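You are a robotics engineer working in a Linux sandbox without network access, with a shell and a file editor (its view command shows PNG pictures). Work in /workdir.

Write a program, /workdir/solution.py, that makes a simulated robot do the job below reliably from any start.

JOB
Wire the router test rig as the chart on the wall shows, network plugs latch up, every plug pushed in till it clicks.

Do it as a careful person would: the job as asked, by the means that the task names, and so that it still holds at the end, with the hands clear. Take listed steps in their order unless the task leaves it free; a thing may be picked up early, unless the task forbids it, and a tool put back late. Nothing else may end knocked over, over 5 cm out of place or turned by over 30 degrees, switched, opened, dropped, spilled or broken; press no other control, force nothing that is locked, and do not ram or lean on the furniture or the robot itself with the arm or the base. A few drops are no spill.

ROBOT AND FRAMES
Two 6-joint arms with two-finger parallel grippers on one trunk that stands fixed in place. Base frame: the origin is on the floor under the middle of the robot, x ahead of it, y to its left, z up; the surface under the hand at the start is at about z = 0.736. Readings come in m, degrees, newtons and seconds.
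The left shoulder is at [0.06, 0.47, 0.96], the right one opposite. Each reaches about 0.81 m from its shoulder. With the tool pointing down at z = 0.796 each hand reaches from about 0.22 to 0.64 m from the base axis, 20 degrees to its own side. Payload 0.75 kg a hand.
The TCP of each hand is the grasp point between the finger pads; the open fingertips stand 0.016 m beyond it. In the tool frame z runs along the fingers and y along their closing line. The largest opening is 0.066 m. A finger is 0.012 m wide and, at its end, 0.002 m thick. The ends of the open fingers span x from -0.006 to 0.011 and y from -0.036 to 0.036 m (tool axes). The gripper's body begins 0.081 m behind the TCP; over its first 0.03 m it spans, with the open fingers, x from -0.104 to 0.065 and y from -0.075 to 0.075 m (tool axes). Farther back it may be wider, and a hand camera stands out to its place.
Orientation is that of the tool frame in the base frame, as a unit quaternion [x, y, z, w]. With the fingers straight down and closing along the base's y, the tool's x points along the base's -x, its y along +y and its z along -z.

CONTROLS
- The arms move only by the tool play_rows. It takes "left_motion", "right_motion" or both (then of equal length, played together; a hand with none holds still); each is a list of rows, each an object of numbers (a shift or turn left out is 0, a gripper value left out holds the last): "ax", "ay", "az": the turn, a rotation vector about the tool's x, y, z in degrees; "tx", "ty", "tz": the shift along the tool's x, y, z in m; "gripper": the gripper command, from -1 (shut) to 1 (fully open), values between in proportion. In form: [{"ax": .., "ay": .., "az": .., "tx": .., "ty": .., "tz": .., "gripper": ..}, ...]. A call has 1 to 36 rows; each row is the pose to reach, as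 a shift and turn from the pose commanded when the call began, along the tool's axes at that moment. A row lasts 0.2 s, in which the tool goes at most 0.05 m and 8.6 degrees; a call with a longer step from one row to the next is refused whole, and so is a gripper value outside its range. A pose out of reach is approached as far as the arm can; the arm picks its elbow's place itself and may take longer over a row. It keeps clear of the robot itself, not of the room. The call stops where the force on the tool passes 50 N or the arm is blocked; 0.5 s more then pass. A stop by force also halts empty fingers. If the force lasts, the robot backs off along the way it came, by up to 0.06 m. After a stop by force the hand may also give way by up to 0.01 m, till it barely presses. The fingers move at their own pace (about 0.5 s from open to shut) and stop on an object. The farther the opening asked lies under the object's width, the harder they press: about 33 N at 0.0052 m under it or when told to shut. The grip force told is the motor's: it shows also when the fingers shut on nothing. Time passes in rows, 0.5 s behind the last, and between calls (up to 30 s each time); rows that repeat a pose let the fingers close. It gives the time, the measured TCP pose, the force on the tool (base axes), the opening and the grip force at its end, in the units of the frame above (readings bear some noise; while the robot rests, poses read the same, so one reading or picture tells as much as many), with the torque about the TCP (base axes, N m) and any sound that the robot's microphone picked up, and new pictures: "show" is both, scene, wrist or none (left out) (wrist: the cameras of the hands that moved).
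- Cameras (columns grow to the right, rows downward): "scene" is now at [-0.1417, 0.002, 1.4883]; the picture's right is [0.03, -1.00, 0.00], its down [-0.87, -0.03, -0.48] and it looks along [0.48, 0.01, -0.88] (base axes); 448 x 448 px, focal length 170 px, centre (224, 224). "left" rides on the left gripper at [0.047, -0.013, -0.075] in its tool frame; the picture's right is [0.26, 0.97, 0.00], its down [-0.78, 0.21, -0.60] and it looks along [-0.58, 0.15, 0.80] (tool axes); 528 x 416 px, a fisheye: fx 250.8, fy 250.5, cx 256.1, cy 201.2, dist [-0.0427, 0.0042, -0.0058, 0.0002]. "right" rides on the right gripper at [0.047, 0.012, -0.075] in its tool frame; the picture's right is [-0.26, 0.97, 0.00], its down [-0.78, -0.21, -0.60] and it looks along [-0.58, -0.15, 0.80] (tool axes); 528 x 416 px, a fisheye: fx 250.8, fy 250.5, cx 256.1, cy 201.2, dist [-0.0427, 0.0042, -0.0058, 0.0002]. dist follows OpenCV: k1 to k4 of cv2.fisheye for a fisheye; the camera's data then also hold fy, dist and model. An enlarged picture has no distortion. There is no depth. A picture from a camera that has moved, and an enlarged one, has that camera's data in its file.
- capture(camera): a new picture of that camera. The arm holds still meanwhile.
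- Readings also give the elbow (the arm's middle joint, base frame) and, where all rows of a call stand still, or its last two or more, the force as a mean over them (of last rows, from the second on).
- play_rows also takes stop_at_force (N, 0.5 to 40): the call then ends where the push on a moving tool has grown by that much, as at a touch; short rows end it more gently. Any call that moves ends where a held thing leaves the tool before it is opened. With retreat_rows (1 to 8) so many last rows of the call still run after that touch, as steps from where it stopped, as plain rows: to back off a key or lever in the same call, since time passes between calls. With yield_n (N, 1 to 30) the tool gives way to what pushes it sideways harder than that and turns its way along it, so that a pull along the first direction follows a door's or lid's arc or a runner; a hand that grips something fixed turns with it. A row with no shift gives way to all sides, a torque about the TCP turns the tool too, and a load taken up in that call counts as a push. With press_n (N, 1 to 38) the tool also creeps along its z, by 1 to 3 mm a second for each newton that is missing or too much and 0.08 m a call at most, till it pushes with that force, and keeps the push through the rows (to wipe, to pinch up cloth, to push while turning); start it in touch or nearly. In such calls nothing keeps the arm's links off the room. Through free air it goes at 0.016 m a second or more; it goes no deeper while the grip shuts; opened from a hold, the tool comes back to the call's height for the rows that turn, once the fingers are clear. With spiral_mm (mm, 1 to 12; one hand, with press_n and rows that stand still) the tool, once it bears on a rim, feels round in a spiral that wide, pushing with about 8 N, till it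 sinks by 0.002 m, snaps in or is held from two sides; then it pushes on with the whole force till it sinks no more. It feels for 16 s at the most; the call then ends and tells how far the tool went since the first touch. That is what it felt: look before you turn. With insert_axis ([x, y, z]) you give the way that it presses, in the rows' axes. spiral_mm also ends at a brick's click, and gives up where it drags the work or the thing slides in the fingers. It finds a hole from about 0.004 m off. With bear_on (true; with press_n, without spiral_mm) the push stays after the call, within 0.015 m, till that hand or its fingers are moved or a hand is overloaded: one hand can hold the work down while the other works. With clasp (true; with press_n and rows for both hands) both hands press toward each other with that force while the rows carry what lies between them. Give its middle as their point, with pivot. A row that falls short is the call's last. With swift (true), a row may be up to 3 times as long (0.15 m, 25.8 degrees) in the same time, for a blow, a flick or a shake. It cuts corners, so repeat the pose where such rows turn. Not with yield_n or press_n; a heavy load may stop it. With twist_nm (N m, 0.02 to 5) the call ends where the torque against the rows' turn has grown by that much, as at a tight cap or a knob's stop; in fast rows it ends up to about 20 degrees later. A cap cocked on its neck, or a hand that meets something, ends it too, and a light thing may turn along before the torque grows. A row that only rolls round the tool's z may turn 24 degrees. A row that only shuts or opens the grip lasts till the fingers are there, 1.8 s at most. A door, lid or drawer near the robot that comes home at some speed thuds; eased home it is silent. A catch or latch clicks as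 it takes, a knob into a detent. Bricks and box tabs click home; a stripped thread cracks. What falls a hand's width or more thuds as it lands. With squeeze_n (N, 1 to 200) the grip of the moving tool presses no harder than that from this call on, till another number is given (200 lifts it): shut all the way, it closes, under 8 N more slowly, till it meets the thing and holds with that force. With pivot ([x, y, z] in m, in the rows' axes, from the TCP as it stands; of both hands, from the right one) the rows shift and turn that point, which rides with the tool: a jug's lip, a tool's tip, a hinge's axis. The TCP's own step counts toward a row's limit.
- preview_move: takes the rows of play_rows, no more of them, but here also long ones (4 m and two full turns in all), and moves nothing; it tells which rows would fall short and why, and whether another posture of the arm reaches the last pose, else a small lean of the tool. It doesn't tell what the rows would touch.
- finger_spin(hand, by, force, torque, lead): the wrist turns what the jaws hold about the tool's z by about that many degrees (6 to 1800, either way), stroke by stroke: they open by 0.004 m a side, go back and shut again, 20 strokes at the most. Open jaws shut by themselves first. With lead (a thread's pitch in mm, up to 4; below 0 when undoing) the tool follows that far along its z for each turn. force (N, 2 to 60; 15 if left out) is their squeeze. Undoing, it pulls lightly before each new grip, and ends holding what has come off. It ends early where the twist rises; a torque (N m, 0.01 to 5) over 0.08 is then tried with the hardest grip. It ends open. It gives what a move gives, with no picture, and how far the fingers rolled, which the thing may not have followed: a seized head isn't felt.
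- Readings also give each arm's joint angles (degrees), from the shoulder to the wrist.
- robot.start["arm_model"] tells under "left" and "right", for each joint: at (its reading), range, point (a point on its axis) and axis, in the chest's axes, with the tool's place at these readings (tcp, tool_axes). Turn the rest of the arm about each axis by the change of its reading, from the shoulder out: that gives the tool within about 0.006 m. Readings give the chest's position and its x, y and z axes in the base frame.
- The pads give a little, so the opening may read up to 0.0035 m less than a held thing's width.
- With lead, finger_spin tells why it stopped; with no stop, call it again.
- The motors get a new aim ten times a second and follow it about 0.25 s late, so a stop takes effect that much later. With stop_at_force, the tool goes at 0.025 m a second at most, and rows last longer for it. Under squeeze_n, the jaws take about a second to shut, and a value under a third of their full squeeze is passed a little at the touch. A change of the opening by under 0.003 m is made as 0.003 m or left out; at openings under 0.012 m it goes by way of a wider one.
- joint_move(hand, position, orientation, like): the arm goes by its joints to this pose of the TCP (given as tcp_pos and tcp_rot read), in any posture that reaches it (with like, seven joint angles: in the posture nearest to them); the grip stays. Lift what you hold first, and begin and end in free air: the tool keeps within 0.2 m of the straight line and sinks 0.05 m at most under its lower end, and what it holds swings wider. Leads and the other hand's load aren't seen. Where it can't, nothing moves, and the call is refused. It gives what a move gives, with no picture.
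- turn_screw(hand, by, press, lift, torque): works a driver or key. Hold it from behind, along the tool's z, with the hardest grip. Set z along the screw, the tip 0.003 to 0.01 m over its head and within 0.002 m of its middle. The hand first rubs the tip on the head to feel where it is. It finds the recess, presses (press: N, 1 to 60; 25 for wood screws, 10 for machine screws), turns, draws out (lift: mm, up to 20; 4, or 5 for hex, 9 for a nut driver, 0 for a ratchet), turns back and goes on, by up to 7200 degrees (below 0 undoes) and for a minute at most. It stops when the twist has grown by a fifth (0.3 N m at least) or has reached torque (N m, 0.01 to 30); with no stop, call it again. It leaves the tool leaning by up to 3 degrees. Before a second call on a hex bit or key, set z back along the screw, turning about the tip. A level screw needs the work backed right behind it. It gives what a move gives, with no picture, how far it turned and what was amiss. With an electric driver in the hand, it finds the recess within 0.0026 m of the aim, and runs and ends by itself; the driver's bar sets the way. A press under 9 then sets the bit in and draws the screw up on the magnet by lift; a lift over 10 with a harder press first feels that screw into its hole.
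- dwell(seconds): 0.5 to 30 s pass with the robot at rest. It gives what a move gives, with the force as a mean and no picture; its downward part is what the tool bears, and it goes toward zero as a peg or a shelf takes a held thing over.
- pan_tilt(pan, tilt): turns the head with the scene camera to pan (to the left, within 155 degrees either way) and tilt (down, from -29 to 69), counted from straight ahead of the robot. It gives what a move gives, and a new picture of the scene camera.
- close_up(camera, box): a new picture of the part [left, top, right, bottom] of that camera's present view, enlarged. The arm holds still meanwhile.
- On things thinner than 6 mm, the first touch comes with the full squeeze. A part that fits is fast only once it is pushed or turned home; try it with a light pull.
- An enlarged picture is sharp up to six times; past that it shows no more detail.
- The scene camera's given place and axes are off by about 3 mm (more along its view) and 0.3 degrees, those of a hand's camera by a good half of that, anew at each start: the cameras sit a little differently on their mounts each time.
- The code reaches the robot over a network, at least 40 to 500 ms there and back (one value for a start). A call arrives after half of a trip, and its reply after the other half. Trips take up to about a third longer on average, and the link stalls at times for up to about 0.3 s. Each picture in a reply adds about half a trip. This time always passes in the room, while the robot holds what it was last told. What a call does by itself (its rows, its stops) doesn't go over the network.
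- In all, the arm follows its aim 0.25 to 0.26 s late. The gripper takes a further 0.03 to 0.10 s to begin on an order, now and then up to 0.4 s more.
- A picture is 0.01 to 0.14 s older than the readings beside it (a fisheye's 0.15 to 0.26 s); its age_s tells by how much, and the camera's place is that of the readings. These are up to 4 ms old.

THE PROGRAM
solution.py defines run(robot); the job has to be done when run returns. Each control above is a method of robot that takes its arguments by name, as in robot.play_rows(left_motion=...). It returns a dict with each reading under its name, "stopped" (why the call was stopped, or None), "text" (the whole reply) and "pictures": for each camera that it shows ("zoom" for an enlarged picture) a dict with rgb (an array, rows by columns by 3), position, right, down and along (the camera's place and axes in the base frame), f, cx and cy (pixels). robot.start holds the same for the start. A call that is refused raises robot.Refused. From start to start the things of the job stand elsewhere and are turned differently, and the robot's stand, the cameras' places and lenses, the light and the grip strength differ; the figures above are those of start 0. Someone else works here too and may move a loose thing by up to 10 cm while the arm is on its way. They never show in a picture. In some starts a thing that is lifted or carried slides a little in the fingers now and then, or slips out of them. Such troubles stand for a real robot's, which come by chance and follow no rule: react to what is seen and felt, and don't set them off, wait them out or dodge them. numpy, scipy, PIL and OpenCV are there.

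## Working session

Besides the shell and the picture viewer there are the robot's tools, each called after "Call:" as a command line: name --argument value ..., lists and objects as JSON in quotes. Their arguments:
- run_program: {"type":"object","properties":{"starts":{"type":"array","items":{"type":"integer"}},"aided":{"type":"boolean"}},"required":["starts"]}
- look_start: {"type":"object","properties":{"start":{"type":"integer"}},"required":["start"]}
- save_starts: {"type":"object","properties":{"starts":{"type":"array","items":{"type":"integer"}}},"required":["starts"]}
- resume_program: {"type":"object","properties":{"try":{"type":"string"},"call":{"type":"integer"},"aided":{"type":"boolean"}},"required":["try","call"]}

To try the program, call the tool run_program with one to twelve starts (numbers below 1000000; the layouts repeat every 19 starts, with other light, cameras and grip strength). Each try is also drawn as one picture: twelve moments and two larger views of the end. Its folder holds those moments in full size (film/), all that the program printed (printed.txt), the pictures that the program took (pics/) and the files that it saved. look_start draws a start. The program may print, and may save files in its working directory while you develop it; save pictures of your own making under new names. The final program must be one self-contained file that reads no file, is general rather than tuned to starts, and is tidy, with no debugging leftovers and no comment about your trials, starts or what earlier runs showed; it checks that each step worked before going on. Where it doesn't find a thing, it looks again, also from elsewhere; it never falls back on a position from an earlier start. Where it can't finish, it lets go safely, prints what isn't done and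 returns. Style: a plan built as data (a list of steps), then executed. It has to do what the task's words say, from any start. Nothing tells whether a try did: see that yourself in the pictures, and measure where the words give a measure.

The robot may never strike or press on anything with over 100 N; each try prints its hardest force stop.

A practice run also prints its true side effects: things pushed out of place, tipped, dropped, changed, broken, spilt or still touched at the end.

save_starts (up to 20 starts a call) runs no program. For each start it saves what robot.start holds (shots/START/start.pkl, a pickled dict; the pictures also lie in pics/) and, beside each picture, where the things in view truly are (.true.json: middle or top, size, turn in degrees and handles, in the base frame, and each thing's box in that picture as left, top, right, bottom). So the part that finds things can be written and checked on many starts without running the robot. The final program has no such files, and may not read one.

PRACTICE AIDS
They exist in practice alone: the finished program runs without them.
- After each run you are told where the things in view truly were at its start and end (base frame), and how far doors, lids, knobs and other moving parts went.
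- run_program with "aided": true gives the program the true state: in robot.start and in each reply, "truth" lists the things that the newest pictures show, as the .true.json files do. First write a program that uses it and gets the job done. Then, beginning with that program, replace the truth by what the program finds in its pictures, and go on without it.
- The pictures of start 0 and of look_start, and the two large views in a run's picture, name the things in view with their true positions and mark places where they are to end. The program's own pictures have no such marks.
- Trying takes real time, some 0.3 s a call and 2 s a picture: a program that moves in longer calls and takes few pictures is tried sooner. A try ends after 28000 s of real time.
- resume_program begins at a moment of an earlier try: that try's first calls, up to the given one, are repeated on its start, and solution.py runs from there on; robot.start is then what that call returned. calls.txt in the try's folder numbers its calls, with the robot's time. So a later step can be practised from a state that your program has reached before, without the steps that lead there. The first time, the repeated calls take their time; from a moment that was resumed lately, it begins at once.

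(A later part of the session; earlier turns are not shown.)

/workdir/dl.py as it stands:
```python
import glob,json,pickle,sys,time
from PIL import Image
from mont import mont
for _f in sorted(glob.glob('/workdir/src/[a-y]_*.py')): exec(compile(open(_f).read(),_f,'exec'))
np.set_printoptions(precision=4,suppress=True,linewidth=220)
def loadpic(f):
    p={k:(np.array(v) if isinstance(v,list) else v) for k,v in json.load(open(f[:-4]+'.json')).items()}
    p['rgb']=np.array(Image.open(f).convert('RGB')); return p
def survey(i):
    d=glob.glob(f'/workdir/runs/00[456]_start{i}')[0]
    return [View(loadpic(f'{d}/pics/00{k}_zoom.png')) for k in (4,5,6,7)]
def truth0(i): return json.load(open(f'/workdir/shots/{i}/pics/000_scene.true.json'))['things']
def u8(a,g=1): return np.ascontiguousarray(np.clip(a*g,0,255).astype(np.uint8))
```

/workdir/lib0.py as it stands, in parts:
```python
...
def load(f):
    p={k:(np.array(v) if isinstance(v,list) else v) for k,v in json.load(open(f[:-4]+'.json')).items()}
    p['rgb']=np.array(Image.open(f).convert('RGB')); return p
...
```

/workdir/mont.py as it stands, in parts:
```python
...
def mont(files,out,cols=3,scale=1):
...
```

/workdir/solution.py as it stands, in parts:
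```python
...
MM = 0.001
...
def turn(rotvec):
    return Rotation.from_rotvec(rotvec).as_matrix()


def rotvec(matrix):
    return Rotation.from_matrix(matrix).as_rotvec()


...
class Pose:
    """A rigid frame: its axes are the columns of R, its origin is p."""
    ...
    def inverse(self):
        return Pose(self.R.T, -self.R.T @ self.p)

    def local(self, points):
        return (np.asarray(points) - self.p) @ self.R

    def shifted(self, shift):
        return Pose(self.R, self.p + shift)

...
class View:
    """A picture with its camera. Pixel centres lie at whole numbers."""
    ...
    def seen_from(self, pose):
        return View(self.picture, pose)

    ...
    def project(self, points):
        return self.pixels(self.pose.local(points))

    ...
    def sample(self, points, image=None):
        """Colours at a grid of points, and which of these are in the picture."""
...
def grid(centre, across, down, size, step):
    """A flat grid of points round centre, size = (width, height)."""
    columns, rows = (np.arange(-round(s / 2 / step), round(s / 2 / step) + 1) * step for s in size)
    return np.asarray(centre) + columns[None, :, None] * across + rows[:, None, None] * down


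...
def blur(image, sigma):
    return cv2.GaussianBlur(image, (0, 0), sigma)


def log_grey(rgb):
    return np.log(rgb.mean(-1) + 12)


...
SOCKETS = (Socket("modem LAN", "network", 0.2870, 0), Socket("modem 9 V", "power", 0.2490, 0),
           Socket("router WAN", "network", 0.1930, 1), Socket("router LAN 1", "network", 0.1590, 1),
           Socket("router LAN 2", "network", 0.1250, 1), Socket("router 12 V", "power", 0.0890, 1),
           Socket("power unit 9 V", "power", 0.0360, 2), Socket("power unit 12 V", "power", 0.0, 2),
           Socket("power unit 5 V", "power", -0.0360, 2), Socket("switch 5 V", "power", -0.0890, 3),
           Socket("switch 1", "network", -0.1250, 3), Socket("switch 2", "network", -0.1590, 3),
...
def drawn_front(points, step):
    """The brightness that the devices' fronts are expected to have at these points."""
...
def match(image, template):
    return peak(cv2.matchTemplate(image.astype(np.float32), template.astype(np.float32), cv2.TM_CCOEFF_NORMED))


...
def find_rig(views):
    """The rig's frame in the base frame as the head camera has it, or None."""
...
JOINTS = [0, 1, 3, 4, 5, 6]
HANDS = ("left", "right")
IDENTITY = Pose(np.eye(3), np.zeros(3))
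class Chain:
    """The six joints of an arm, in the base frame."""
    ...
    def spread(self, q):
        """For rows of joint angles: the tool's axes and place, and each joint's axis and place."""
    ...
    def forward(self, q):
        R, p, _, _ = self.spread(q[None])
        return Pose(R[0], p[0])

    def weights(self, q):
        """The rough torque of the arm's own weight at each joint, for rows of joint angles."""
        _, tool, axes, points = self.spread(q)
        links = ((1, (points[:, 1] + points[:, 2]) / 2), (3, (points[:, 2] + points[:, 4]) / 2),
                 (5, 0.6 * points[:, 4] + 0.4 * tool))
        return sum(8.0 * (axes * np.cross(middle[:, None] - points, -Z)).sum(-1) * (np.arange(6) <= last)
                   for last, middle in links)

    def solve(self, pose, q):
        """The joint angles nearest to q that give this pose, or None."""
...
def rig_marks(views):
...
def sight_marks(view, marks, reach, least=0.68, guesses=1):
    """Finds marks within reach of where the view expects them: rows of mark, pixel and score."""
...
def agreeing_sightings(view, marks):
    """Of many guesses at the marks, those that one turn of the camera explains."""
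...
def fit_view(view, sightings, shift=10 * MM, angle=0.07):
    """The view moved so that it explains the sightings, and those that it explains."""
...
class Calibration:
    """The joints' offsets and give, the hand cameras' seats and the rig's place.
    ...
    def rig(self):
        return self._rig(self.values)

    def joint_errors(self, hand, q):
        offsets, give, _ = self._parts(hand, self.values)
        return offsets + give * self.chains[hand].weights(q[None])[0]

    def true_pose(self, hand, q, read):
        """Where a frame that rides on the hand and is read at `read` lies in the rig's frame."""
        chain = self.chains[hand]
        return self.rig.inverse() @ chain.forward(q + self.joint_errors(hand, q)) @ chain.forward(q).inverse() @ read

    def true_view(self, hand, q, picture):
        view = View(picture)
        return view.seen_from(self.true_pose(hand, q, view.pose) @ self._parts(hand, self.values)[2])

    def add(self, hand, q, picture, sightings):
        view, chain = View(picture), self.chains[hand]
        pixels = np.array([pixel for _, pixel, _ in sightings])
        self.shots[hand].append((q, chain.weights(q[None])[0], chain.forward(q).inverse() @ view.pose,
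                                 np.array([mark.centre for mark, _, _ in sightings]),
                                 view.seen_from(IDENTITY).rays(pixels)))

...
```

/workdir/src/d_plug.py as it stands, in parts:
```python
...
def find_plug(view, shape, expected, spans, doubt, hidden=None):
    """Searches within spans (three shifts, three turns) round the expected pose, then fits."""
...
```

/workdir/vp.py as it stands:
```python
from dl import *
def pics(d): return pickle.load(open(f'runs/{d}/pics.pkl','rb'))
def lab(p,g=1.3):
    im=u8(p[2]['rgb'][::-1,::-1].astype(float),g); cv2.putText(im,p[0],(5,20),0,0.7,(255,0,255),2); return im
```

View /workdir/tmp/a.png

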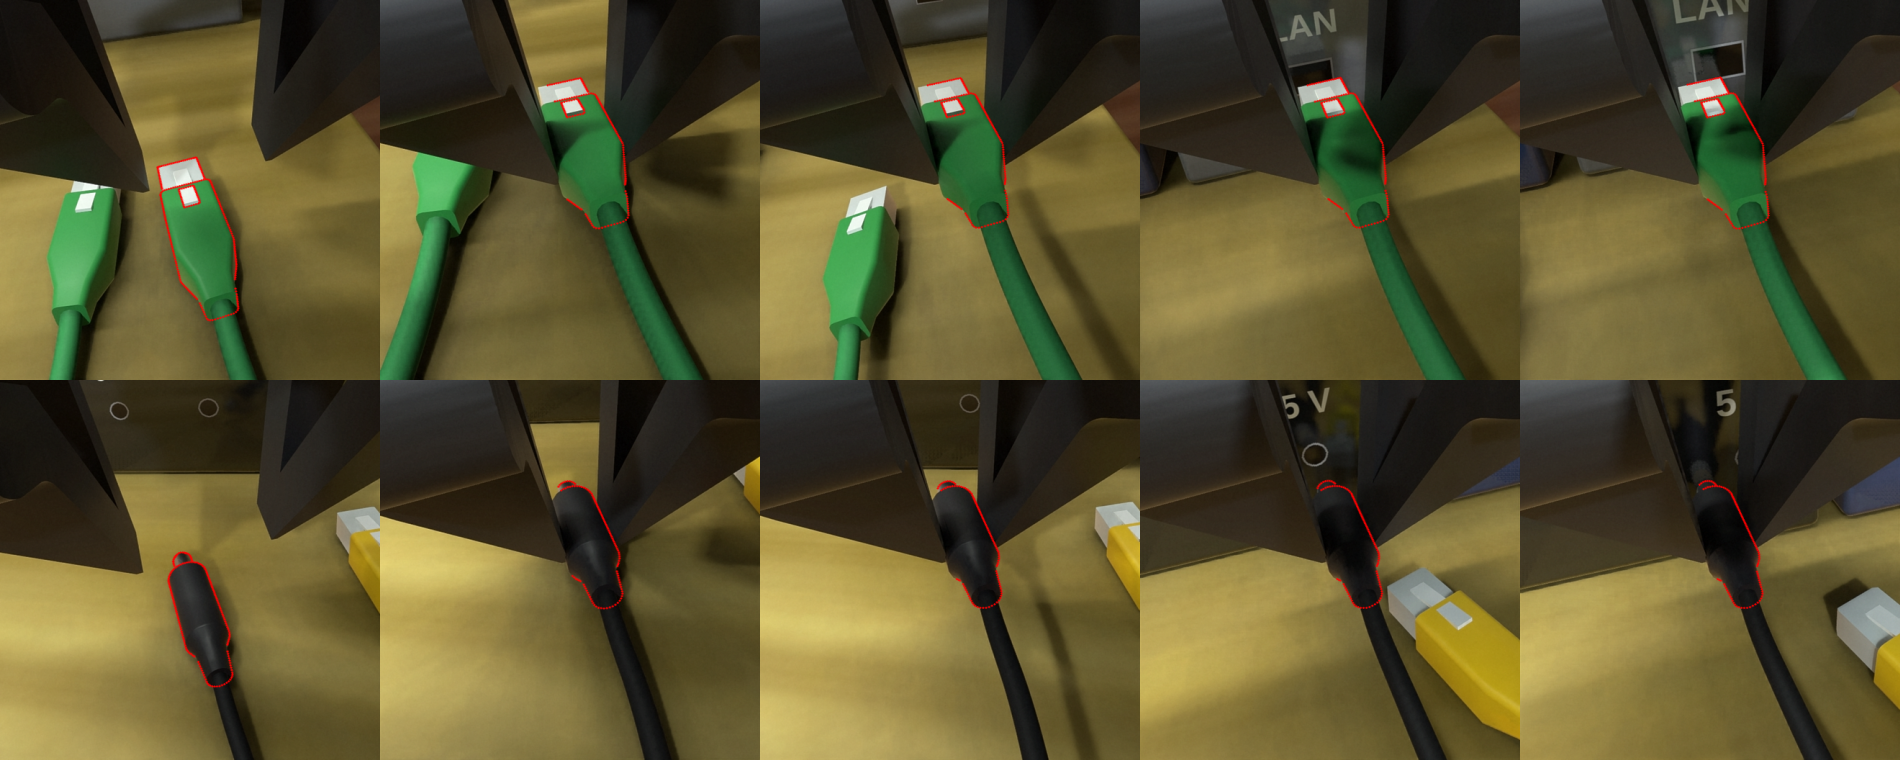

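```bash
cd /workdir; cat > src/e_hand.py <<'EOF'


# ---------------------------------------------------------------- moving a hand

FULL_OPENING = 66 * MM


def tool_axes(yaw, tilt, roll=0.0):
    """The fingers point down and by tilt toward the heading yaw."""
    return turn(yaw * Z) @ turn(roll * X) @ turn((np.pi - tilt) * Y)


def between(a, b, share):
    return Pose(turn(share * rotvec(b.R @ a.R.T)) @ a.R, a.p + share * (b.p - a.p))


class Link:
    """The robot with its latest readings."""

    def __init__(self, robot):
        self.robot, self.readings = robot, robot.start

    def call(self, control, **arguments):
        reply = getattr(self.robot, control)(**arguments)
        if "clock" in reply:
            self.readings = reply
        return reply


class Hand:
    """Moves one hand to true poses in the rig's frame, allowing for its joints' sag and friction."""
    GIVE = np.radians([0.85, 0.41, 0.28, 0.1, 0.05, 0.0])

    def __init__(self, link, name, calibration):
        self.link, self.name, self.calibration = link, name, calibration
        self.chain, self.side = calibration.chains[name], 1 if name == "left" else -1
        self.aim, self.bias, self.trust = self.q, np.zeros(6), np.zeros(6)

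    def reading(self, key):
        return np.array(self.link.readings[f"{self.name}_{key}"])

    @property
    def read_pose(self):
        return Pose(Rotation.from_quat(self.reading("tcp_rot")).as_matrix(), self.reading("tcp_pos"))

    @property
    def q(self):
        coarse = np.radians(self.reading("joint angles"))[JOINTS]
        fine = self.chain.solve(self.read_pose, coarse) if abs(coarse[4]) > 0.1 else None
        return coarse if fine is None else fine

    @property
    def pose(self):
        return self.calibration.true_pose(self.name, self.q, self.read_pose)

    @property
    def gap(self):
        return float(self.reading("finger_gap"))

    @property
    def force(self):
        return self.reading("wrist_force") @ self.calibration.rig.R

    def joints_for(self, pose, near):
        """The joints' readings at which the tool truly has this pose, or None."""
        errors = self.calibration.joint_errors(self.name, near)
        true = self.chain.solve(self.calibration.rig @ pose, near + errors)
        return None if true is None else true - self.calibration.joint_errors(self.name, true - errors)

    def lead(self, q, way, force=None):
        """How far the motors' aim has to be ahead of joints that move this way and push so hard."""
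        weight = self.chain.weights(q[None])[0]
        sag = np.array([0, 0.71 - 0.245 * weight[1], -0.45, -0.18, -0.1, 0.05])
        friction = np.array([0.23, 0.25 + 0.055 * weight[1], 0.3, 0, 0, 0])
        lead = np.radians(sag + friction * way) + self.bias
        if force is not None:
            _, tool, axes, points = (part[0] for part in self.chain.spread(q[None]))
            lead = lead + self.GIVE * (np.cross(axes, tool - points) @ (self.calibration.rig.R @ force))
        return lead

    def play(self, aims, opening=None, **options):
        """Plays rows of motor aims."""
        start, rows = self.chain.forward(self.aim), []
        for aim in aims:
            step = start.inverse() @ self.chain.forward(aim)
            row = dict(zip(("tx", "ty", "tz", "ax", "ay", "az"), np.r_[step.p, np.degrees(rotvec(step.R))].tolist()))
            rows.append(row if opening is None else {**row, "gripper": 2 * opening / FULL_OPENING - 1})
        reply = self.link.call("play_rows", **{f"{self.name}_motion": rows}, **options)
        self.aim = aims[-1]
        if reply["stopped"]:
            self.aim, self.trust = self.q + self.lead(self.q, 0), np.zeros(6)
        return reply

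    def follow(self, path, force=None, free=True, **options):
        """Leads the joints along a path of readings. In free air the lead is learnt on the way."""
        start = self.q
        moves = np.diff([start, *path], axis=0)
        ways = np.sign(moves) * (np.abs(moves) * len(path) > 0.0005)
        aims = [q + self.lead(q, way, force) for q, way in zip(path, ways)]
        reply = self.play(aims + aims[-1:], **options)
        if free and not reply["stopped"]:
            slid = (self.q - start) * ways[-1] > 0.001
            slid[3:] = True
            self.trust = self.trust / (1 + np.abs(self.q - start).max() / 0.1)
            self.bias += slid * (path[-1] - self.q) / (1.2 + self.trust)
            self.trust = np.minimum(self.trust + slid, 2.0)
        return reply

    def line(self, pose, step=30 * MM, **options):
        """Goes straight to a pose."""
        start, path = self.pose, [self.q]
        count = int(np.ceil(max(np.linalg.norm(pose.p - start.p) / step,
                                np.linalg.norm(rotvec(pose.R @ start.R.T)) / 0.09, 1e-9)))
        for share in np.arange(1, count + 1) / count:
            path.append(self.joints_for(between(start, pose, share), path[-1]))
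        return self.follow(path[1:], **options)

    def settle(self, pose, within, tries=4):
        for _ in range(tries):
            self.line(pose)
            if np.linalg.norm(self.pose.p - pose.p) < within:
                break

    def grip(self, opening):
        return self.play([self.aim] * 4, opening)

    def swing(self, position, axes):
        """Goes by the joints to a pose as read in the base frame."""
        self.link.call("joint_move", hand=self.name, position=list(map(float, position)),
                       orientation=Rotation.from_matrix(axes).as_quat().tolist())
        self.aim, self.bias, self.trust = self.chain.solve(Pose(axes, np.array(position)), self.q), np.zeros(6), np.zeros(6)

    def look(self, at=None, half_width=None):
        """A picture of the hand's camera, placed in the rig's frame; enlarged round a point if given."""
        whole = self.link.call("capture", camera=self.name)["pictures"][self.name]
        view = self.calibration.true_view(self.name, self.q, whole)
        if at is None:
            return view
        size = np.array(view.rgb.shape[1::-1])
        half = int(np.clip(half_width / np.linalg.norm(view.pose.p - at) * view.focal[0], 45, 150))
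        middle = np.clip(view.project(at), half, size - half).astype(int)
        box = [*(middle - half).tolist(), *(middle + half).tolist()]
        zoom = self.link.call("close_up", camera=self.name, box=box)["pictures"]["zoom"]
        return self.calibration.true_view(self.name, self.q, zoom)
EOF
cat > src/z_exp.py <<'EOF'

import pickle, json
np.set_printoptions(precision=4, suppress=True, linewidth=200)
def fmt(T): return f'{(T.p*1000).round(1)} {Rotation.from_matrix(T.R).as_euler("ZYX",degrees=True).round(1)}'
class DLink(Link):
    def __init__(s, robot): super().__init__(robot); s.log = []; s.pics = []
    def call(s, name, **k):
        r = super().call(name, **k)
        s.log.append((len(s.log) + 1, name, k, {a: b for a, b in r.items() if a != 'pictures'}))
        extra = [l for l in r['text'].split('\n') if not l.startswith(('left', 'right', 'chest', 'head', 'clock', 'truth'))] if name in ('play_rows', 'dwell') else ''
        if r.get('stopped') or extra: print('  #', len(s.log), r.get('stopped'), str(extra)[:300], [a for a in r if not a.startswith(('left', 'right', 'chest', 'head', 'clock', 'truth', 'text', 'pictures', 'stopped'))])
        return r
    def keep(s, tag, h, v): s.pics.append((tag, h.name, v.picture, (v.pose.R, v.pose.p), (h.pose.R, h.pose.p), h.gap)); return v
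    def save(s): pickle.dump(s.log, open('log.pkl', 'wb')); pickle.dump(s.pics, open('pics.pkl', 'wb'))
PARK = {'left': [0.22, 0.5, 1.1], 'right': [0.22, -0.45, 1.1]}
def setup(robot, names):
    L = DLink(robot); chains = {h: Chain(robot.start['arm_model'][h], np.array(robot.start['chest position'])) for h in HANDS}
    C = Calibration(chains, IDENTITY); H = {h: Hand(L, h, C) for h in HANDS}
    for h in HANDS: H[h].swing(PARK[h], tool_axes(0, 0))
    scene = View(L.call('pan_tilt', pan=5, tilt=52)['pictures']['scene']); V = []
    for y in (0.3, 0.07, -0.15):
        c = scene.project(np.array([0.42, y, 0.75])); w = 224 * scene.focal[0] / 1100
        V.append(View(L.call('close_up', camera='scene', box=[int(c[0] - w), int(c[1] - w), int(c[0] + w), int(c[1] + w)])['pictures']['zoom']))
    C.first_rig = rig = find_rig(V); M = rig_marks([v.seen_from(rig.inverse() @ v.pose) for v in V])
    for n in names:
        h = H[n]
        for x, y, z, yaw, tilt in [(-.13, .2, .12, -10, 25), (-.12, .07, .11, -25, 20), (-.13, .08, .09, 25, 35), (-.11, .25, .08, -35, 15), (-.08, .2, .05, 0, 25), (-.07, .12, .05, 0, 25), (-.07, .06, .05, 0, 25), (-.13, .15, .06, 10, 10)]:
            h.line(Pose(tool_axes(np.radians(yaw * h.side), np.radians(tilt)), np.array([x, y * h.side, z])))
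            v = L.keep('cal', h, h.look()); v2, S = fit_view(v, agreeing_sightings(v, M)); v2, S = fit_view(v, sight_marks(v2, M, 5 * MM))
            if len(S) >= 4: C.add(n, h.q, v.picture, S); e = C.refit()
        print(n, 'cal', round(e * 250, 2))
        h.line(h.pose.shifted(0.08 * Z))
        if n != names[-1]: h.swing(PARK[n], tool_axes(0, 0))
    return L, C, H, M
def truth_plugs(robot, C):
    th = robot.start['truth']; th = th['things'] if isinstance(th, dict) else th; out = []
    for t in th:
        if 'plug' in t['name']:
            kind = 'power' if 'power' in t['name'] else 'network'; sh = SHAPES[kind]; R = turn((np.radians(t['yaw'] + 90) - rotvec(C.rig.R)[2]) * Z)
            out.append((kind, Pose(R, C.rig.local(np.array(t['centre'])) * [1, 1, 0] + R @ [sh.length / 2, 0, sh.height / 2])))
    return out
def hider(h):
    tool, gap, side = h.pose, h.gap, -h.side
    return lambda pts: (side * tool.local(pts)[:, 1] > gap / 2 - 0.002) & (tool.local(pts)[:, 0] < 0.012)
def pick(L, h, kind, T, tilt=25):
    sh = SHAPES[kind]
    def grasp(T, z): return Pose(tool_axes(np.arctan2(T.R[1, 0], T.R[0, 0]), np.radians(tilt)), T(-sh.grip * X) * [1, 1, 0] + z * Z)
    h.line(grasp(T, 0.08), opening=0.032); h.line(grasp(T, 0.042))
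    v = L.keep('hover', h, h.look(T(-0.02 * X), 0.04)); T, s = find_plug(v, sh, T, [.007, .007, 0, 0, 0, .14], np.array([.01, .01, .001, .03, .03, .2])); print('hover', fmt(T), round(s, 2))
    h.line(grasp(T, 0.028)); h.line(grasp(T, 0.018), step=0.004, opening=0.027); print('low', fmt(h.pose), 'want', fmt(grasp(T, 0.018)), h.force)
    h.grip(0); v = L.keep('shut', h, h.look(T(-0.02 * X), 0.03))
    T, s = find_plug(v, sh, T, [.003, .004, 0, 0, 0, .07], np.array([.01, .01, .001, .03, .03, .2]), hider(h)); held = h.pose.inverse() @ T; print('shut', fmt(T), round(s, 2), h.gap)
    h.line(h.pose.shifted(0.03 * Z))
    return refit(L, h, sh, held, 'lift')
def refit(L, h, sh, held, tag):
    T = h.pose @ held; v = L.keep(tag, h, h.look(T(-0.012 * X), 0.03))
    T, s = find_plug(v, sh, T, [.0012, 0, .0012, 0, .07, 0], np.array([.002, .001, .001, .03, .05, .03]), hider(h)); held = h.pose.inverse() @ T
    print(tag, fmt(T), round(s, 2), 'held', (held.p * 1000).round(1)); h.view = v
    return held
def sight(view, socket, reach=0.004):
    step = 0.15 * MM; size = np.array([17, 13] if socket.kind == 'network' else [10, 10]) * MM
    template = blur(drawn_front(grid(socket.centre, -Y, -Z, size, step), step), 1.2)
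    colours, inside = view.sample(grid(socket.centre, -Y, -Z, size + 2 * reach, step))
    score, place = match(log_grey(colours), template)
    return score, -step * np.array([0, *place])
EOF
cat > tmp/e.py <<'EOF'
def attempt(L, h, kind, held, sock, off, fmax=24):
    sh = SHAPES[kind]; inv = held.inverse()
    h.line(Pose(np.eye(3), sock.centre + [-0.02, 0, 0]) @ inv); h.line(Pose(np.eye(3), sock.centre + [-0.018, 0, 0]) @ inv)
    held = refit(L, h, sh, held, 'front'); inv = held.inverse(); sc, d = sight(h.view, sock); print('socket', round(sc, 2), (d * 1000).round(2))
    mouth = sock.centre + d
    def at(x, o=off): return Pose(np.eye(3), mouth + [x, o[0] * MM, o[1] * MM]) @ inv
    def rep(tag): T = h.pose @ held; print('   ', tag, fmt(T.shifted(-mouth)), 'F', h.force.round(1), h.gap); return T.p[0]
    for x in (-0.012, -0.008, -0.005, -0.002): h.line(at(x)); rep(f'x{x}')
    for x in (0.001, 0.003): h.line(at(x), free=False); now = rep(f'x{x}')
    L.keep('touch', h, h.look((h.pose @ held)(-0.012 * X), 0.03))
    for F in range(3, fmax + 1, 3):
        h.line(at(now + 0.001), free=False, force=F * X); now = rep(f'F{F}')
        if now < 0.003 and F >= 9: break
    L.keep('pushed', h, h.look((h.pose @ held)(-0.012 * X), 0.03))
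    h.line(at(now), free=False); rep('unload')
    return held, now, at, rep
def run(robot):
    L, C, H, M = setup(robot, ['left']); h = H['left']; P = truth_plugs(robot, C)
    try:
        for k, s in ((0, 0), (6, 1)):
            kind, T = P[k]; held = pick(L, h, kind, T)
            held, now, at, rep = attempt(L, h, kind, held, SOCKETS[s], (0, 0))
            h.grip(0.022); rep('open'); h.line(h.pose.shifted(np.array([-0.01, 0, 0.03]))); L.keep('left', h, h.look(SOCKETS[s].centre - 0.015 * X, 0.04)); h.line(h.pose.shifted(0.03 * Z))
    finally: L.save()
EOF
cat src/[a-y]_*.py src/z_exp.py tmp/e.py > solution.py
```

```text
(no output)
```

Call:
run_program --starts '[0]' --aided true

```text
start 0: the program ran to its end; ended at 104 s after 103 calls; force stops 0; side effects: none; picture: runs/013_start0/film.png
truly, at the start (base frame, m): blue network lead middle [0.31, 0.378, 0.739]; blue network plug middle [0.369, 0.328, 0.742], turned -146.0 degrees; blue network plug middle [0.335, 0.307, 0.742], turned -144.0 degrees; yellow network lead middle [0.332, -0.056, 0.741]; yellow network plug middle [0.419, 0.003, 0.742], turned -69.0 degrees; yellow network plug middle [0.44, -0.048, 0.742], turned -83.0 degrees; green network lead middle [0.275, -0.209, 0.739]; green network plug middle [0.349, -0.188, 0.742], turned -89.0 degrees; green network plug middle [0.347, -0.216, 0.742], turned -79.0 degrees; power lead middle [0.309, 0.223, 0.739]; power plug middle [0.406, 0.223, 0.742], turned -102.0 degrees; power plug middle [0.397, 0.182, 0.742], turned -102.0 degrees; power lead middle [0.29, 0.044, 0.739]; power plug middle [0.326, 0.143, 0.742], turned -22.0 degrees; power plug middle [0.4, 0.051, 0.742], turned -62.0 degrees; power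 lead middle [0.302, -0.11, 0.739]
truly, at the end (base frame, m): blue network lead middle [0.363, 0.322, 0.748]; blue network plug middle [0.44, 0.348, 0.766], turned -87.0 degrees; blue network plug middle [0.43, 0.275, 0.743], turned -108.0 degrees; yellow network lead middle [0.332, -0.056, 0.741]; yellow network plug middle [0.419, 0.003, 0.742], turned -69.0 degrees; yellow network plug middle [0.44, -0.048, 0.742], turned -83.0 degrees; green network lead middle [0.275, -0.209, 0.739]; green network plug middle [0.349, -0.188, 0.742], turned -89.0 degrees; green network plug middle [0.347, -0.216, 0.742], turned -79.0 degrees; power lead middle [0.335, 0.273, 0.747]; power plug middle [0.442, 0.31, 0.767], turned -86.0 degrees; power plug middle [0.4, 0.184, 0.742], turned -125.0 degrees; power lead middle [0.29, 0.044, 0.739]; power plug middle [0.326, 0.143, 0.742], turned -22.0 degrees; power plug middle [0.4, 0.051, 0.742], turned -62.0 degrees; power lead middle [0.302, -0.11, 0.739]

    x-0.005 [-5.5  0.3 -0.9] [ 0.1 -0.2  0.1] F [-6.8  2.2  2.8] 0.0127
    x-0.002 [-1.8 -0.4  0.3] [ 0.1 -0.2 -0. ] F [-7.5  3.7  2.3] 0.0127
    x0.001 [ 1.3 -0.6 -0.4] [ 0.1 -0.2  0. ] F [-7.9  2.4  3.4] 0.0127
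    x0.003 [ 1.9  0.1 -0.1] [ 0.2  0.2 -0.2] F [-4.9  2.3  1.6] 0.0127
    F3 [ 2.8  0.2 -0.3] [ 0.2  0.  -0. ] F [-6.9  4.   3.4] 0.0127
    F6 [ 3.2  0.2 -0.2] [0.3 0.2 0.1] F [-9.4  1.5 -0.4] 0.0127
    F9 [ 3.7  0.4 -0.4] [ 0.5  0.4 -0. ] F [-11.4   1.2  -1.5] 0.0127
    F12 [ 4.1  0.4 -0.4] [ 0.5  0.3 -0.3] F [-7.9 -3.  -7.1] 0.0127
    F15 [ 5.   0.5 -0.2] [ 0.3  0.3 -0.2] F [-15.3   2.7  -0.7] 0.0127
    F18 [7.3 0.6 0.1] [ 0.5  0.  -0.3] F [-16.    3.   -3.6] 0.0127
    F21 [8.2 0.5 0.2] [ 0.8  0.4 -0.3] F [-22.5   2.1  -4.6] 0.0127
    F24 [8.2 0.5 0.2] [ 0.8  0.4 -0.3] F [-19.   -1.   -6.6] 0.0127
    unload [8.2 0.4 0.2] [-0.2  0.   0.1] F [-1.1  0.5  0.6] 0.0127
    open [ 7.6  0.6 -0.2] [ 0.1  0.3 -0.1] F [-1.   0.9  0.9] 0.0217
hover [-35.5 158.4   3. ] [-16.1  -0.2  -0.7] 0.92
low [-61.  167.5  17.9] [163.8  24.9 179.6] want [-60.5 165.5  18. ] [163.9  25.  180. ] [-3.5543  3.8504  6.4955]
shut [-35.5 160.2   3.5] [-16.3  -0.   -0.2] 0.85 0.0095
lift [-36.6 161.7  32.2] [-15.5   0.5  -0.4] 0.88 held [-17.8   1.1  23.3]
front [-17.9 247.9  27.3] [-0.3  0.1  0.3] 0.89 held [-18.    0.9  23.6]
socket 0.86 [-0.    0.    0.37]
    x-0.012 [-12.9   2.   -0.1] [-0.   0.1 -0.1] F [-7.   3.1  2.2] 0.0095
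    x-0.008 [-8.6 -0.5  0.2] [-0.   0.1 -0.2] F [-7.2  3.7  1.9] 0.0095
    x-0.005 [-5.7  0.   1.2] [-0.   0.1 -0.2] F [-6.7  4.2  1.7] 0.0095
    x-0.002 [-2.5 -0.2  2. ] [-0.   0.1 -0.2] F [-6.2  2.5  4. ] 0.0095
    x0.001 [ 0.8 -0.5  1.2] [-0.   0.1 -0.2] F [-7.2  3.2  2.2] 0.0095
    x0.003 [ 1.9 -0.2  0.6] [ 0.   0.1 -0.1] F [-8.2  3.7  2.5] 0.0095
    F3 [ 2.4 -0.1  0.5] [0.  0.2 0.1] F [-11.4   4.6   0.9] 0.0095
    F6 [ 3.3 -0.3  0.6] [ 0.4  0.  -0. ] F [-12.2   3.    0.5] 0.0095
    F9 [4.1 0.  0.4] [ 0.1 -0.1  0.2] F [-12.5   2.2   2.1] 0.0095
    F12 [ 4.8 -0.1  0.5] [ 0.6  0.2 -0.1] F [-14.6   2.1  -0.6] 0.0095
    F15 [ 5.4 -0.1  0.3] [ 0.9  0.1 -0.5] F [-11.6  -2.7  -1.3] 0.0095
    F18 [ 5.5 -0.1  0.3] [ 0.6  0.3 -0.3] F [-22.2   3.   -2.1] 0.0095
    F21 [ 5.7 -0.1  0.4] [ 1.   0.2 -0.5] F [-21.6   1.2  -1. ] 0.0095
    F24 [6.1 0.1 0.6] [ 1.   0.2 -0.5] F [-21.3  -0.6  -3.6] 0.0095
    unload [ 5.9 -0.3  0.7] [ 0.1 -0.2  0.4] F [-2.5  0.5  5.8] 0.0095
    open [ 6.1 -0.2  0.9] [ 0.  -0.3  0.4] F [ 1.2 -0.5  0.4] 0.0215
```

```bash
cd /workdir; head -22 runs/013_start0/printed.txt; python3 -c "
from vp import *
P=pics('013_start0')
mont([lab(p) for p in P if p[0] in ('front','touch','pushed','left')],'tmp/a.png',4,0.9)
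L=pickle.load(open('runs/013_start0/log.pkl','rb'))
print(L[60][3]['text'][:1500])
"
```

```text
left cal 0.24
hover [-74.2 251.9   5.8] [-59.5  -0.7  -0.7] 0.95
low [-88.7 276.2  18.2] [ 120.6   25.1 -179.8] want [-88.4 276.1  18. ] [120.5  25.  180. ] [-4.869   2.1271  4.8009]
shut [-73.1 252.1   6.1] [-59.2  -0.4  -0.6] 0.94 0.0127
lift [-73.6 252.1  36.8] [-59.3  -0.3  -0.4] 0.93 held [-21.    0.2  23.1]
front [-17.6 288.5  27.7] [-0.2  0.4 -0.3] 0.96 held [-20.4   0.9  23.5]
socket 0.73 [-0.   -0.61  0.27]
    x-0.012 [-11.6  -0.7  -0.2] [ 0.4  0.3 -0.4] F [-5.6  4.7  3.3] 0.0127
    x-0.008 [-8.5 -1.3 -0.3] [-0.4 -0.1  0.1] F [-6.3  3.3  3.9] 0.0127
    x-0.005 [-5.5  0.3 -0.9] [ 0.1 -0.2  0.1] F [-6.8  2.2  2.8] 0.0127
    x-0.002 [-1.8 -0.4  0.3] [ 0.1 -0.2 -0. ] F [-7.5  3.7  2.3] 0.0127
    x0.001 [ 1.3 -0.6 -0.4] [ 0.1 -0.2  0. ] F [-7.9  2.4  3.4] 0.0127
    x0.003 [ 1.9  0.1 -0.1] [ 0.2  0.2 -0.2] F [-4.9  2.3  1.6] 0.0127
    F3 [ 2.8  0.2 -0.3] [ 0.2  0.  -0. ] F [-6.9  4.   3.4] 0.0127
    F6 [ 3.2  0.2 -0.2] [0.3 0.2 0.1] F [-9.4  1.5 -0.4] 0.0127
    F9 [ 3.7  0.4 -0.4] [ 0.5  0.4 -0. ] F [-11.4   1.2  -1.5] 0.0127
    F12 [ 4.1  0.4 -0.4] [ 0.5  0.3 -0.3] F [-7.9 -3.  -7.1] 0.0127
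    F15 [ 5.   0.5 -0.2] [ 0.3  0.3 -0.2] F [-15.3   2.7  -0.7] 0.0127
    F18 [7.3 0.6 0.1] [ 0.5  0.  -0.3] F [-16.    3.   -3.6] 0.0127
    F21 [8.2 0.5 0.2] [ 0.8  0.4 -0.3] F [-22.5   2.1  -4.6] 0.0127
    F24 [8.2 0.5 0.2] [ 0.8  0.4 -0.3] F [-19.   -1.   -6.6] 0.0127
    unload [8.2 0.4 0.2] [-0.2  0.   0.1] F [-1.1  0.5  0.6] 0.0127
taken
```

View /workdir/tmp/a.png

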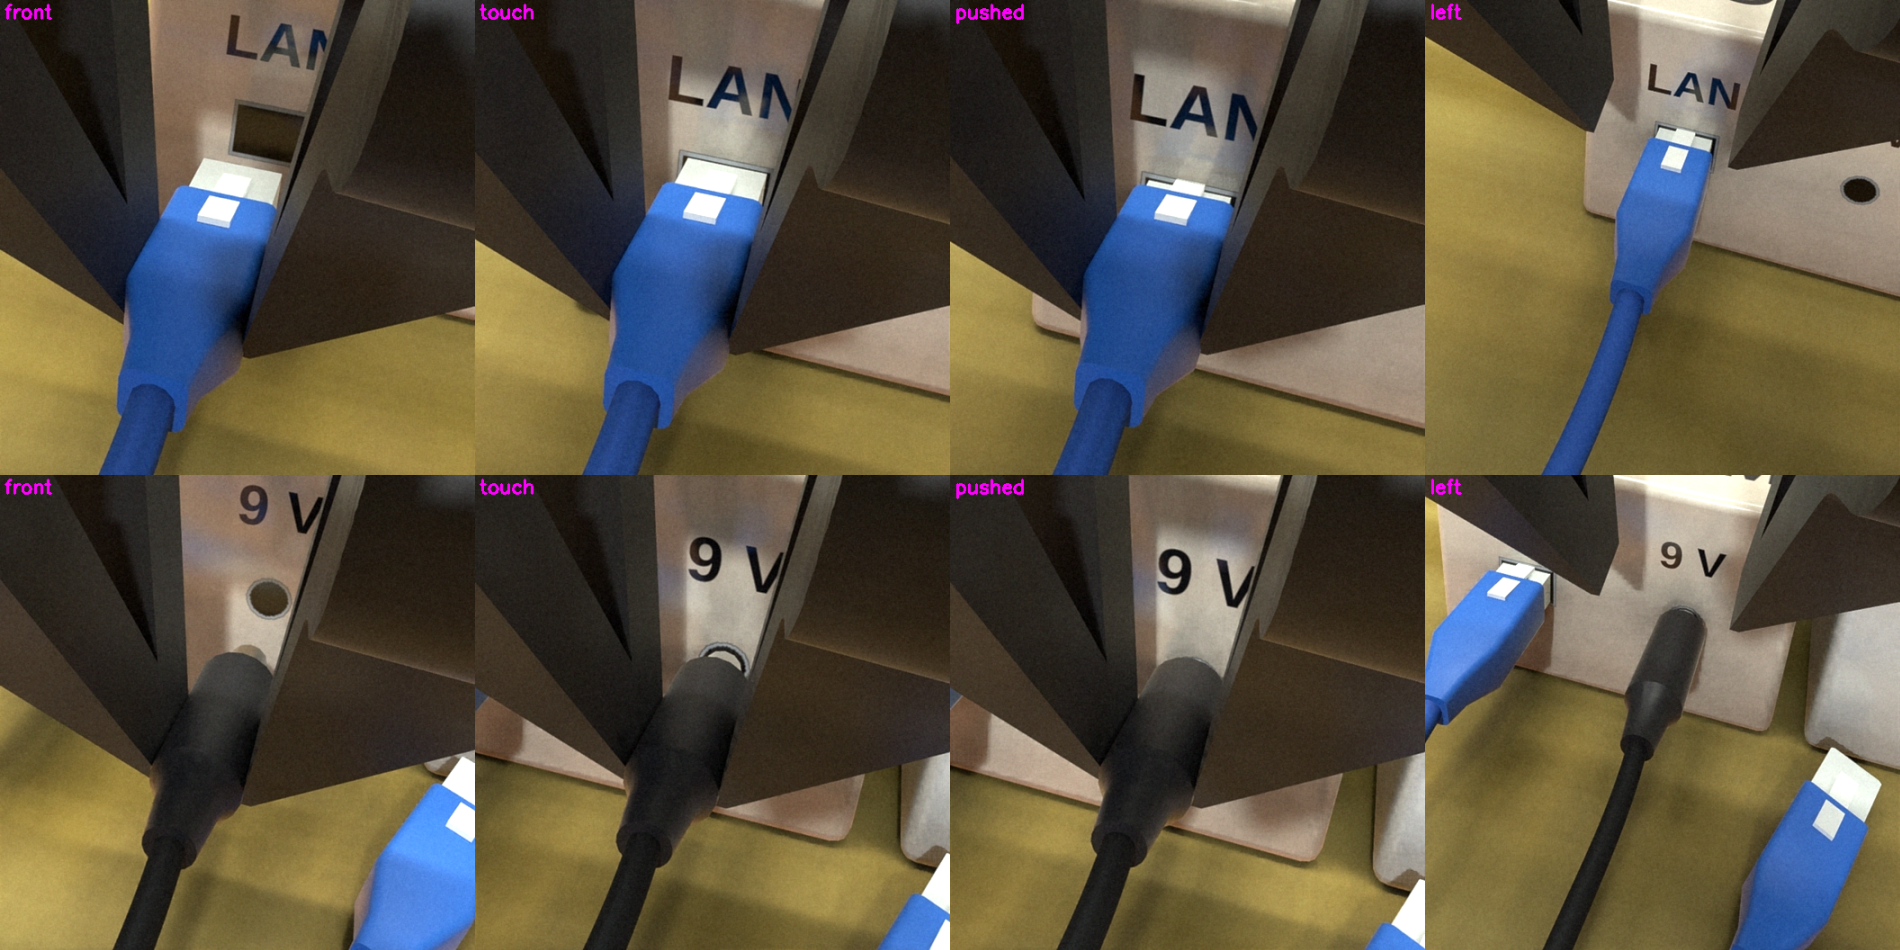

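```bash
cd /workdir; sed -i 's/fmax=24/fmax=54/; s/range(3, fmax + 1, 3)/range(6, fmax + 1, 4)/; s/if now < 0.003 and F >= 9: break/if (now < 0.003 and F >= 14) or h.force[0] < -42: break/' tmp/e.py; sed -i "s/    for x in (-0.012, -0.008, -0.005, -0.002): h.line(at(x)); rep(f'x{x}')/    for x in (-0.012, -0.008, -0.005, -0.002): h.line(at(x))/" tmp/e.py
cat src/[a-y]_*.py src/z_exp.py tmp/e.py > solution.py
```

```text
(no output)
```

Call:
run_program --starts '[0]' --aided true

```text
start 0: the program crashed; ended at 67 s after 61 calls; force stops 0; side effects: rig lead a is still touched; picture: runs/014_start0/film.png
truly, at the start (base frame, m): blue network lead middle [0.31, 0.378, 0.739]; blue network plug middle [0.369, 0.328, 0.742], turned -146.0 degrees; blue network plug middle [0.335, 0.307, 0.742], turned -144.0 degrees; yellow network lead middle [0.332, -0.056, 0.741]; yellow network plug middle [0.419, 0.003, 0.742], turned -69.0 degrees; yellow network plug middle [0.44, -0.048, 0.742], turned -83.0 degrees; green network lead middle [0.275, -0.209, 0.739]; green network plug middle [0.349, -0.188, 0.742], turned -89.0 degrees; green network plug middle [0.347, -0.216, 0.742], turned -79.0 degrees; power lead middle [0.309, 0.223, 0.739]; power plug middle [0.406, 0.223, 0.742], turned -102.0 degrees; power plug middle [0.397, 0.182, 0.742], turned -102.0 degrees; power lead middle [0.29, 0.044, 0.739]; power plug middle [0.326, 0.143, 0.742], turned -22.0 degrees; power plug middle [0.4, 0.051, 0.742], turned -62.0 degrees; power lead middle [0.302, -0.11, 0.739]
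truly, at the end (base frame, m): blue network lead middle [0.366, 0.321, 0.756]; blue network plug middle [0.443, 0.348, 0.767], turned -86.0 degrees; blue network plug middle [0.432, 0.276, 0.744], turned -108.0 degrees; yellow network lead middle [0.332, -0.056, 0.741]; yellow network plug middle [0.419, 0.003, 0.742], turned -69.0 degrees; yellow network plug middle [0.44, -0.048, 0.742], turned -83.0 degrees; green network lead middle [0.275, -0.209, 0.739]; green network plug middle [0.349, -0.188, 0.742], turned -89.0 degrees; green network plug middle [0.347, -0.216, 0.742], turned -79.0 degrees; power lead middle [0.309, 0.223, 0.739]; power plug middle [0.406, 0.223, 0.742], turned -102.0 degrees; power plug middle [0.397, 0.182, 0.742], turned -102.0 degrees; power lead middle [0.29, 0.044, 0.739]; power plug middle [0.326, 0.143, 0.742], turned -22.0 degrees; power plug middle [0.4, 0.051, 0.742], turned -62.0 degrees; power lead middle [0.302, -0.11, 0.739]
 25.  180. ] [-0.5865 -1.3652  3.4004]
shut [-74.4 252.5   5.8] [-59.5  -0.2   0. ] 0.91 0.0127
lift [-75.3 252.2  36.2] [-59.6  -0.5   0.3] 0.93 held [-21.7   0.2  24. ]
front [-17.7 286.7  28.2] [ 0.3  0.1 -0.3] 0.95 held [-21.3   0.3  23.8]
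socket 0.7 [-0.   -1.47  0.4 ]
    x0.001 [ 1.2  0.6 -0.2] [ 0.   0.1 -0. ] F [-6.1  2.5  3.1] 0.0127
    x0.003 [ 2.4  0.1 -0.4] [-0.1  0.  -0. ] F [-9.8  4.1  4.4] 0.0127
    F6 [ 4.   0.5 -0. ] [ 0.1  0.2 -0. ] F [-9.   1.3  2.5] 0.0127
    F10 [ 6.   0.6 -0.2] [ 0.3  0.3 -0.2] F [-11.9   2.4  -1.5] 0.0127
    F14 [7.1 0.6 0. ] [ 0.5  0.  -0.2] F [-15.7   3.5  -2.5] 0.0127
    F18 [7.8 0.7 0.1] [ 0.5  0.  -0.1] F [-17.8   1.9  -1.9] 0.0127
    F22 [8.7 0.8 0.1] [ 0.5  0.1 -0.2] F [-23.4   1.3  -5.4] 0.0127
    F26 [9.9 0.7 0.4] [ 0.8  0.1 -0.3] F [-25.1   1.7  -1. ] 0.0127
    F30 [10.7  0.9  0.8] [ 0.5  0.  -0.1] F [-27.3  -0.8  -4.1] 0.0127
    F34 [10.9  1.   0.8] [ 0.6  0.3 -0.2] F [-33.    1.2  -8.1] 0.0127
    F38 [11.2  1.1  0.8] [ 0.6  0.4 -0.1] F [-36.    0.4  -3.4] 0.0129
    F42 [11.5  1.2  0.8] [ 0.6  0.4 -0.2] F [-37.4   1.7  -9.8] 0.0129
    F46 [11.5  1.4  0.8] [ 0.6  0.4 -0.1] F [-44.2   4.5 -11. ] 0.0129
Traceback (most recent call last):
  File "solution.py", line 892, in run
    held, now, at, rep = attempt(L, h, kind, held, SOCKETS[s], (0, 0))
                         ~~~~~~~^^^^^^^^^^^^^^^^^^^^^^^^^^^^^^^^^^^^^^
  File "solution.py", line 885, in attempt
    h.line(at(now), free=False); rep('unload')
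    ~~~~~~^^^^^^^^^^^^^^^^^^^^^
  File "solution.py", line 777, in line
    return self.follow(path[1:], **options)
           ~~~~~~~~~~~^^^^^^^^^^^^^^^^^^^^^
  File "solution.py", line 761, in follow
    reply = self.play(aims + aims[-1:], **options)
  File "solution.py", line 749, in play
    reply = self.link.call("play_rows", **{f"{self.name}_motion": rows}, **options)
  File "solution.py", line 813, in call
    r = super().call(name, **k)
  File "solution.py", line 685, in call
    reply = getattr(self.robot, control)(**arguments)
Refused: row 1 steps farther than a row can; nothing moved
```

```bash
cd /workdir; head -30 runs/014_start0/printed.txt
```

```text
left cal 0.24
hover [-74.7 252.5   5.8] [-59.5  -0.6  -0.9] 0.95
low [-90.3 277.   18.1] [120.2  24.9 180. ] want [-88.9 276.6  18. ] [120.5  25.  180. ] [-0.5865 -1.3652  3.4004]
shut [-74.4 252.5   5.8] [-59.5  -0.2   0. ] 0.91 0.0127
lift [-75.3 252.2  36.2] [-59.6  -0.5   0.3] 0.93 held [-21.7   0.2  24. ]
front [-17.7 286.7  28.2] [ 0.3  0.1 -0.3] 0.95 held [-21.3   0.3  23.8]
socket 0.7 [-0.   -1.47  0.4 ]
    x0.001 [ 1.2  0.6 -0.2] [ 0.   0.1 -0. ] F [-6.1  2.5  3.1] 0.0127
    x0.003 [ 2.4  0.1 -0.4] [-0.1  0.  -0. ] F [-9.8  4.1  4.4] 0.0127
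    F6 [ 4.   0.5 -0. ] [ 0.1  0.2 -0. ] F [-9.   1.3  2.5] 0.0127
    F10 [ 6.   0.6 -0.2] [ 0.3  0.3 -0.2] F [-11.9   2.4  -1.5] 0.0127
    F14 [7.1 0.6 0. ] [ 0.5  0.  -0.2] F [-15.7   3.5  -2.5] 0.0127
    F18 [7.8 0.7 0.1] [ 0.5  0.  -0.1] F [-17.8   1.9  -1.9] 0.0127
    F22 [8.7 0.8 0.1] [ 0.5  0.1 -0.2] F [-23.4   1.3  -5.4] 0.0127
    F26 [9.9 0.7 0.4] [ 0.8  0.1 -0.3] F [-25.1   1.7  -1. ] 0.0127
    F30 [10.7  0.9  0.8] [ 0.5  0.  -0.1] F [-27.3  -0.8  -4.1] 0.0127
    F34 [10.9  1.   0.8] [ 0.6  0.3 -0.2] F [-33.    1.2  -8.1] 0.0127
    F38 [11.2  1.1  0.8] [ 0.6  0.4 -0.1] F [-36.    0.4  -3.4] 0.0129
    F42 [11.5  1.2  0.8] [ 0.6  0.4 -0.2] F [-37.4   1.7  -9.8] 0.0129
    F46 [11.5  1.4  0.8] [ 0.6  0.4 -0.1] F [-44.2   4.5 -11. ] 0.0129
Traceback (most recent call last):
  File "solution.py", line 892, in run
    held, now, at, rep = attempt(L, h, kind, held, SOCKETS[s], (0, 0))
                         ~~~~~~~^^^^^^^^^^^^^^^^^^^^^^^^^^^^^^^^^^^^^^
  File "solution.py", line 885, in attempt
    h.line(at(now), free=False); rep('unload')
```

```bash
cd /workdir; python3 -c "
from vp import *
P=pics('014_start0')
mont([lab(p) for p in P if p[0] in ('front','touch','pushed','left')],'tmp/a.png',3,1.2)
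L=pickle.load(open('runs/014_start0/log.pkl','rb'))
print(repr(L[-5][3]['text'][:1500])); print(L[-5][3].keys())
for l in L:
    if 'lick' in l[3]['text']: print(l[0])
"; tail -12 runs/014_start0/calls.txt | cut -c1-200
```

```text
"clock: 63.7\nleft_tcp_pos: [0.4346, 0.3508, 0.7812]\nleft_tcp_rot: [-0.058, 0.975, 0.004, 0.214]\nleft_wrist_force: [-35.9, -1.9, -3.4]\nleft_ft_torque: [-0.25, 0.63, -0.29]\nleft_finger_gap: 0.0129\nleft_grip_force: 32.9\nleft_joint angles: [23.3, 20.8, 0.0, 128.0, 128.2, -14.4, -101.1]\nleft_elbow: [0.2088, 0.4059, 1.219]\nright_tcp_pos: [0.221, -0.4497, 1.0984]\nright_tcp_rot: [0.001, 1.0, -0.001, -0.003]\nright_wrist_force: [4.1, 2.7, 4.0]\nright_ft_torque: [-0.03, -0.14, -0.11]\nright_finger_gap: 0.066\nright_grip_force: 0.1\nright_joint angles: [7.3, -36.3, 0.0, 114.5, -0.1, 102.3, 7.3]\nright_elbow: [-0.0688, -0.4862, 1.2371]\nleft joints allow a turn about the tool's z of: [70.0, -270.0]\nchest position: [-0.0003, 0.0001, 0.96]\nchest axes: [[1.0, 0.0, 0.0004], [0.0, 1.0, -0.0001], [-0.0004, 0.0001, 1.0]]\nhead pan, tilt: [5.1, 52.0]"
dict_keys(['stopped', 'text', 'clock', 'left_tcp_pos', 'left_tcp_rot', 'left_wrist_force', 'left_ft_torque', 'left_finger_gap', 'left_grip_force', 'left_joint angles', 'left_elbow', 'right_tcp_pos', 'right_tcp_rot', 'right_wrist_force', 'right_ft_torque', 'right_finger_gap', 'right_grip_force', 'right_joint angles', 'right_elbow', "left joints allow a turn about the tool's z of", 'chest position', 'chest axes', 'head pan, tilt', 'truth'])
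49 56.2 s play_rows
50 57.2 s play_rows
51 58.2 s play_rows
52 59.3 s play_rows
53 60.4 s play_rows
54 61.5 s play_rows
55 62.6 s play_rows
56 63.7 s play_rows
57 64.7 s play_rows
58 65.8 s play_rows
59 66.0 s capture
60 66.2 s close_up
```

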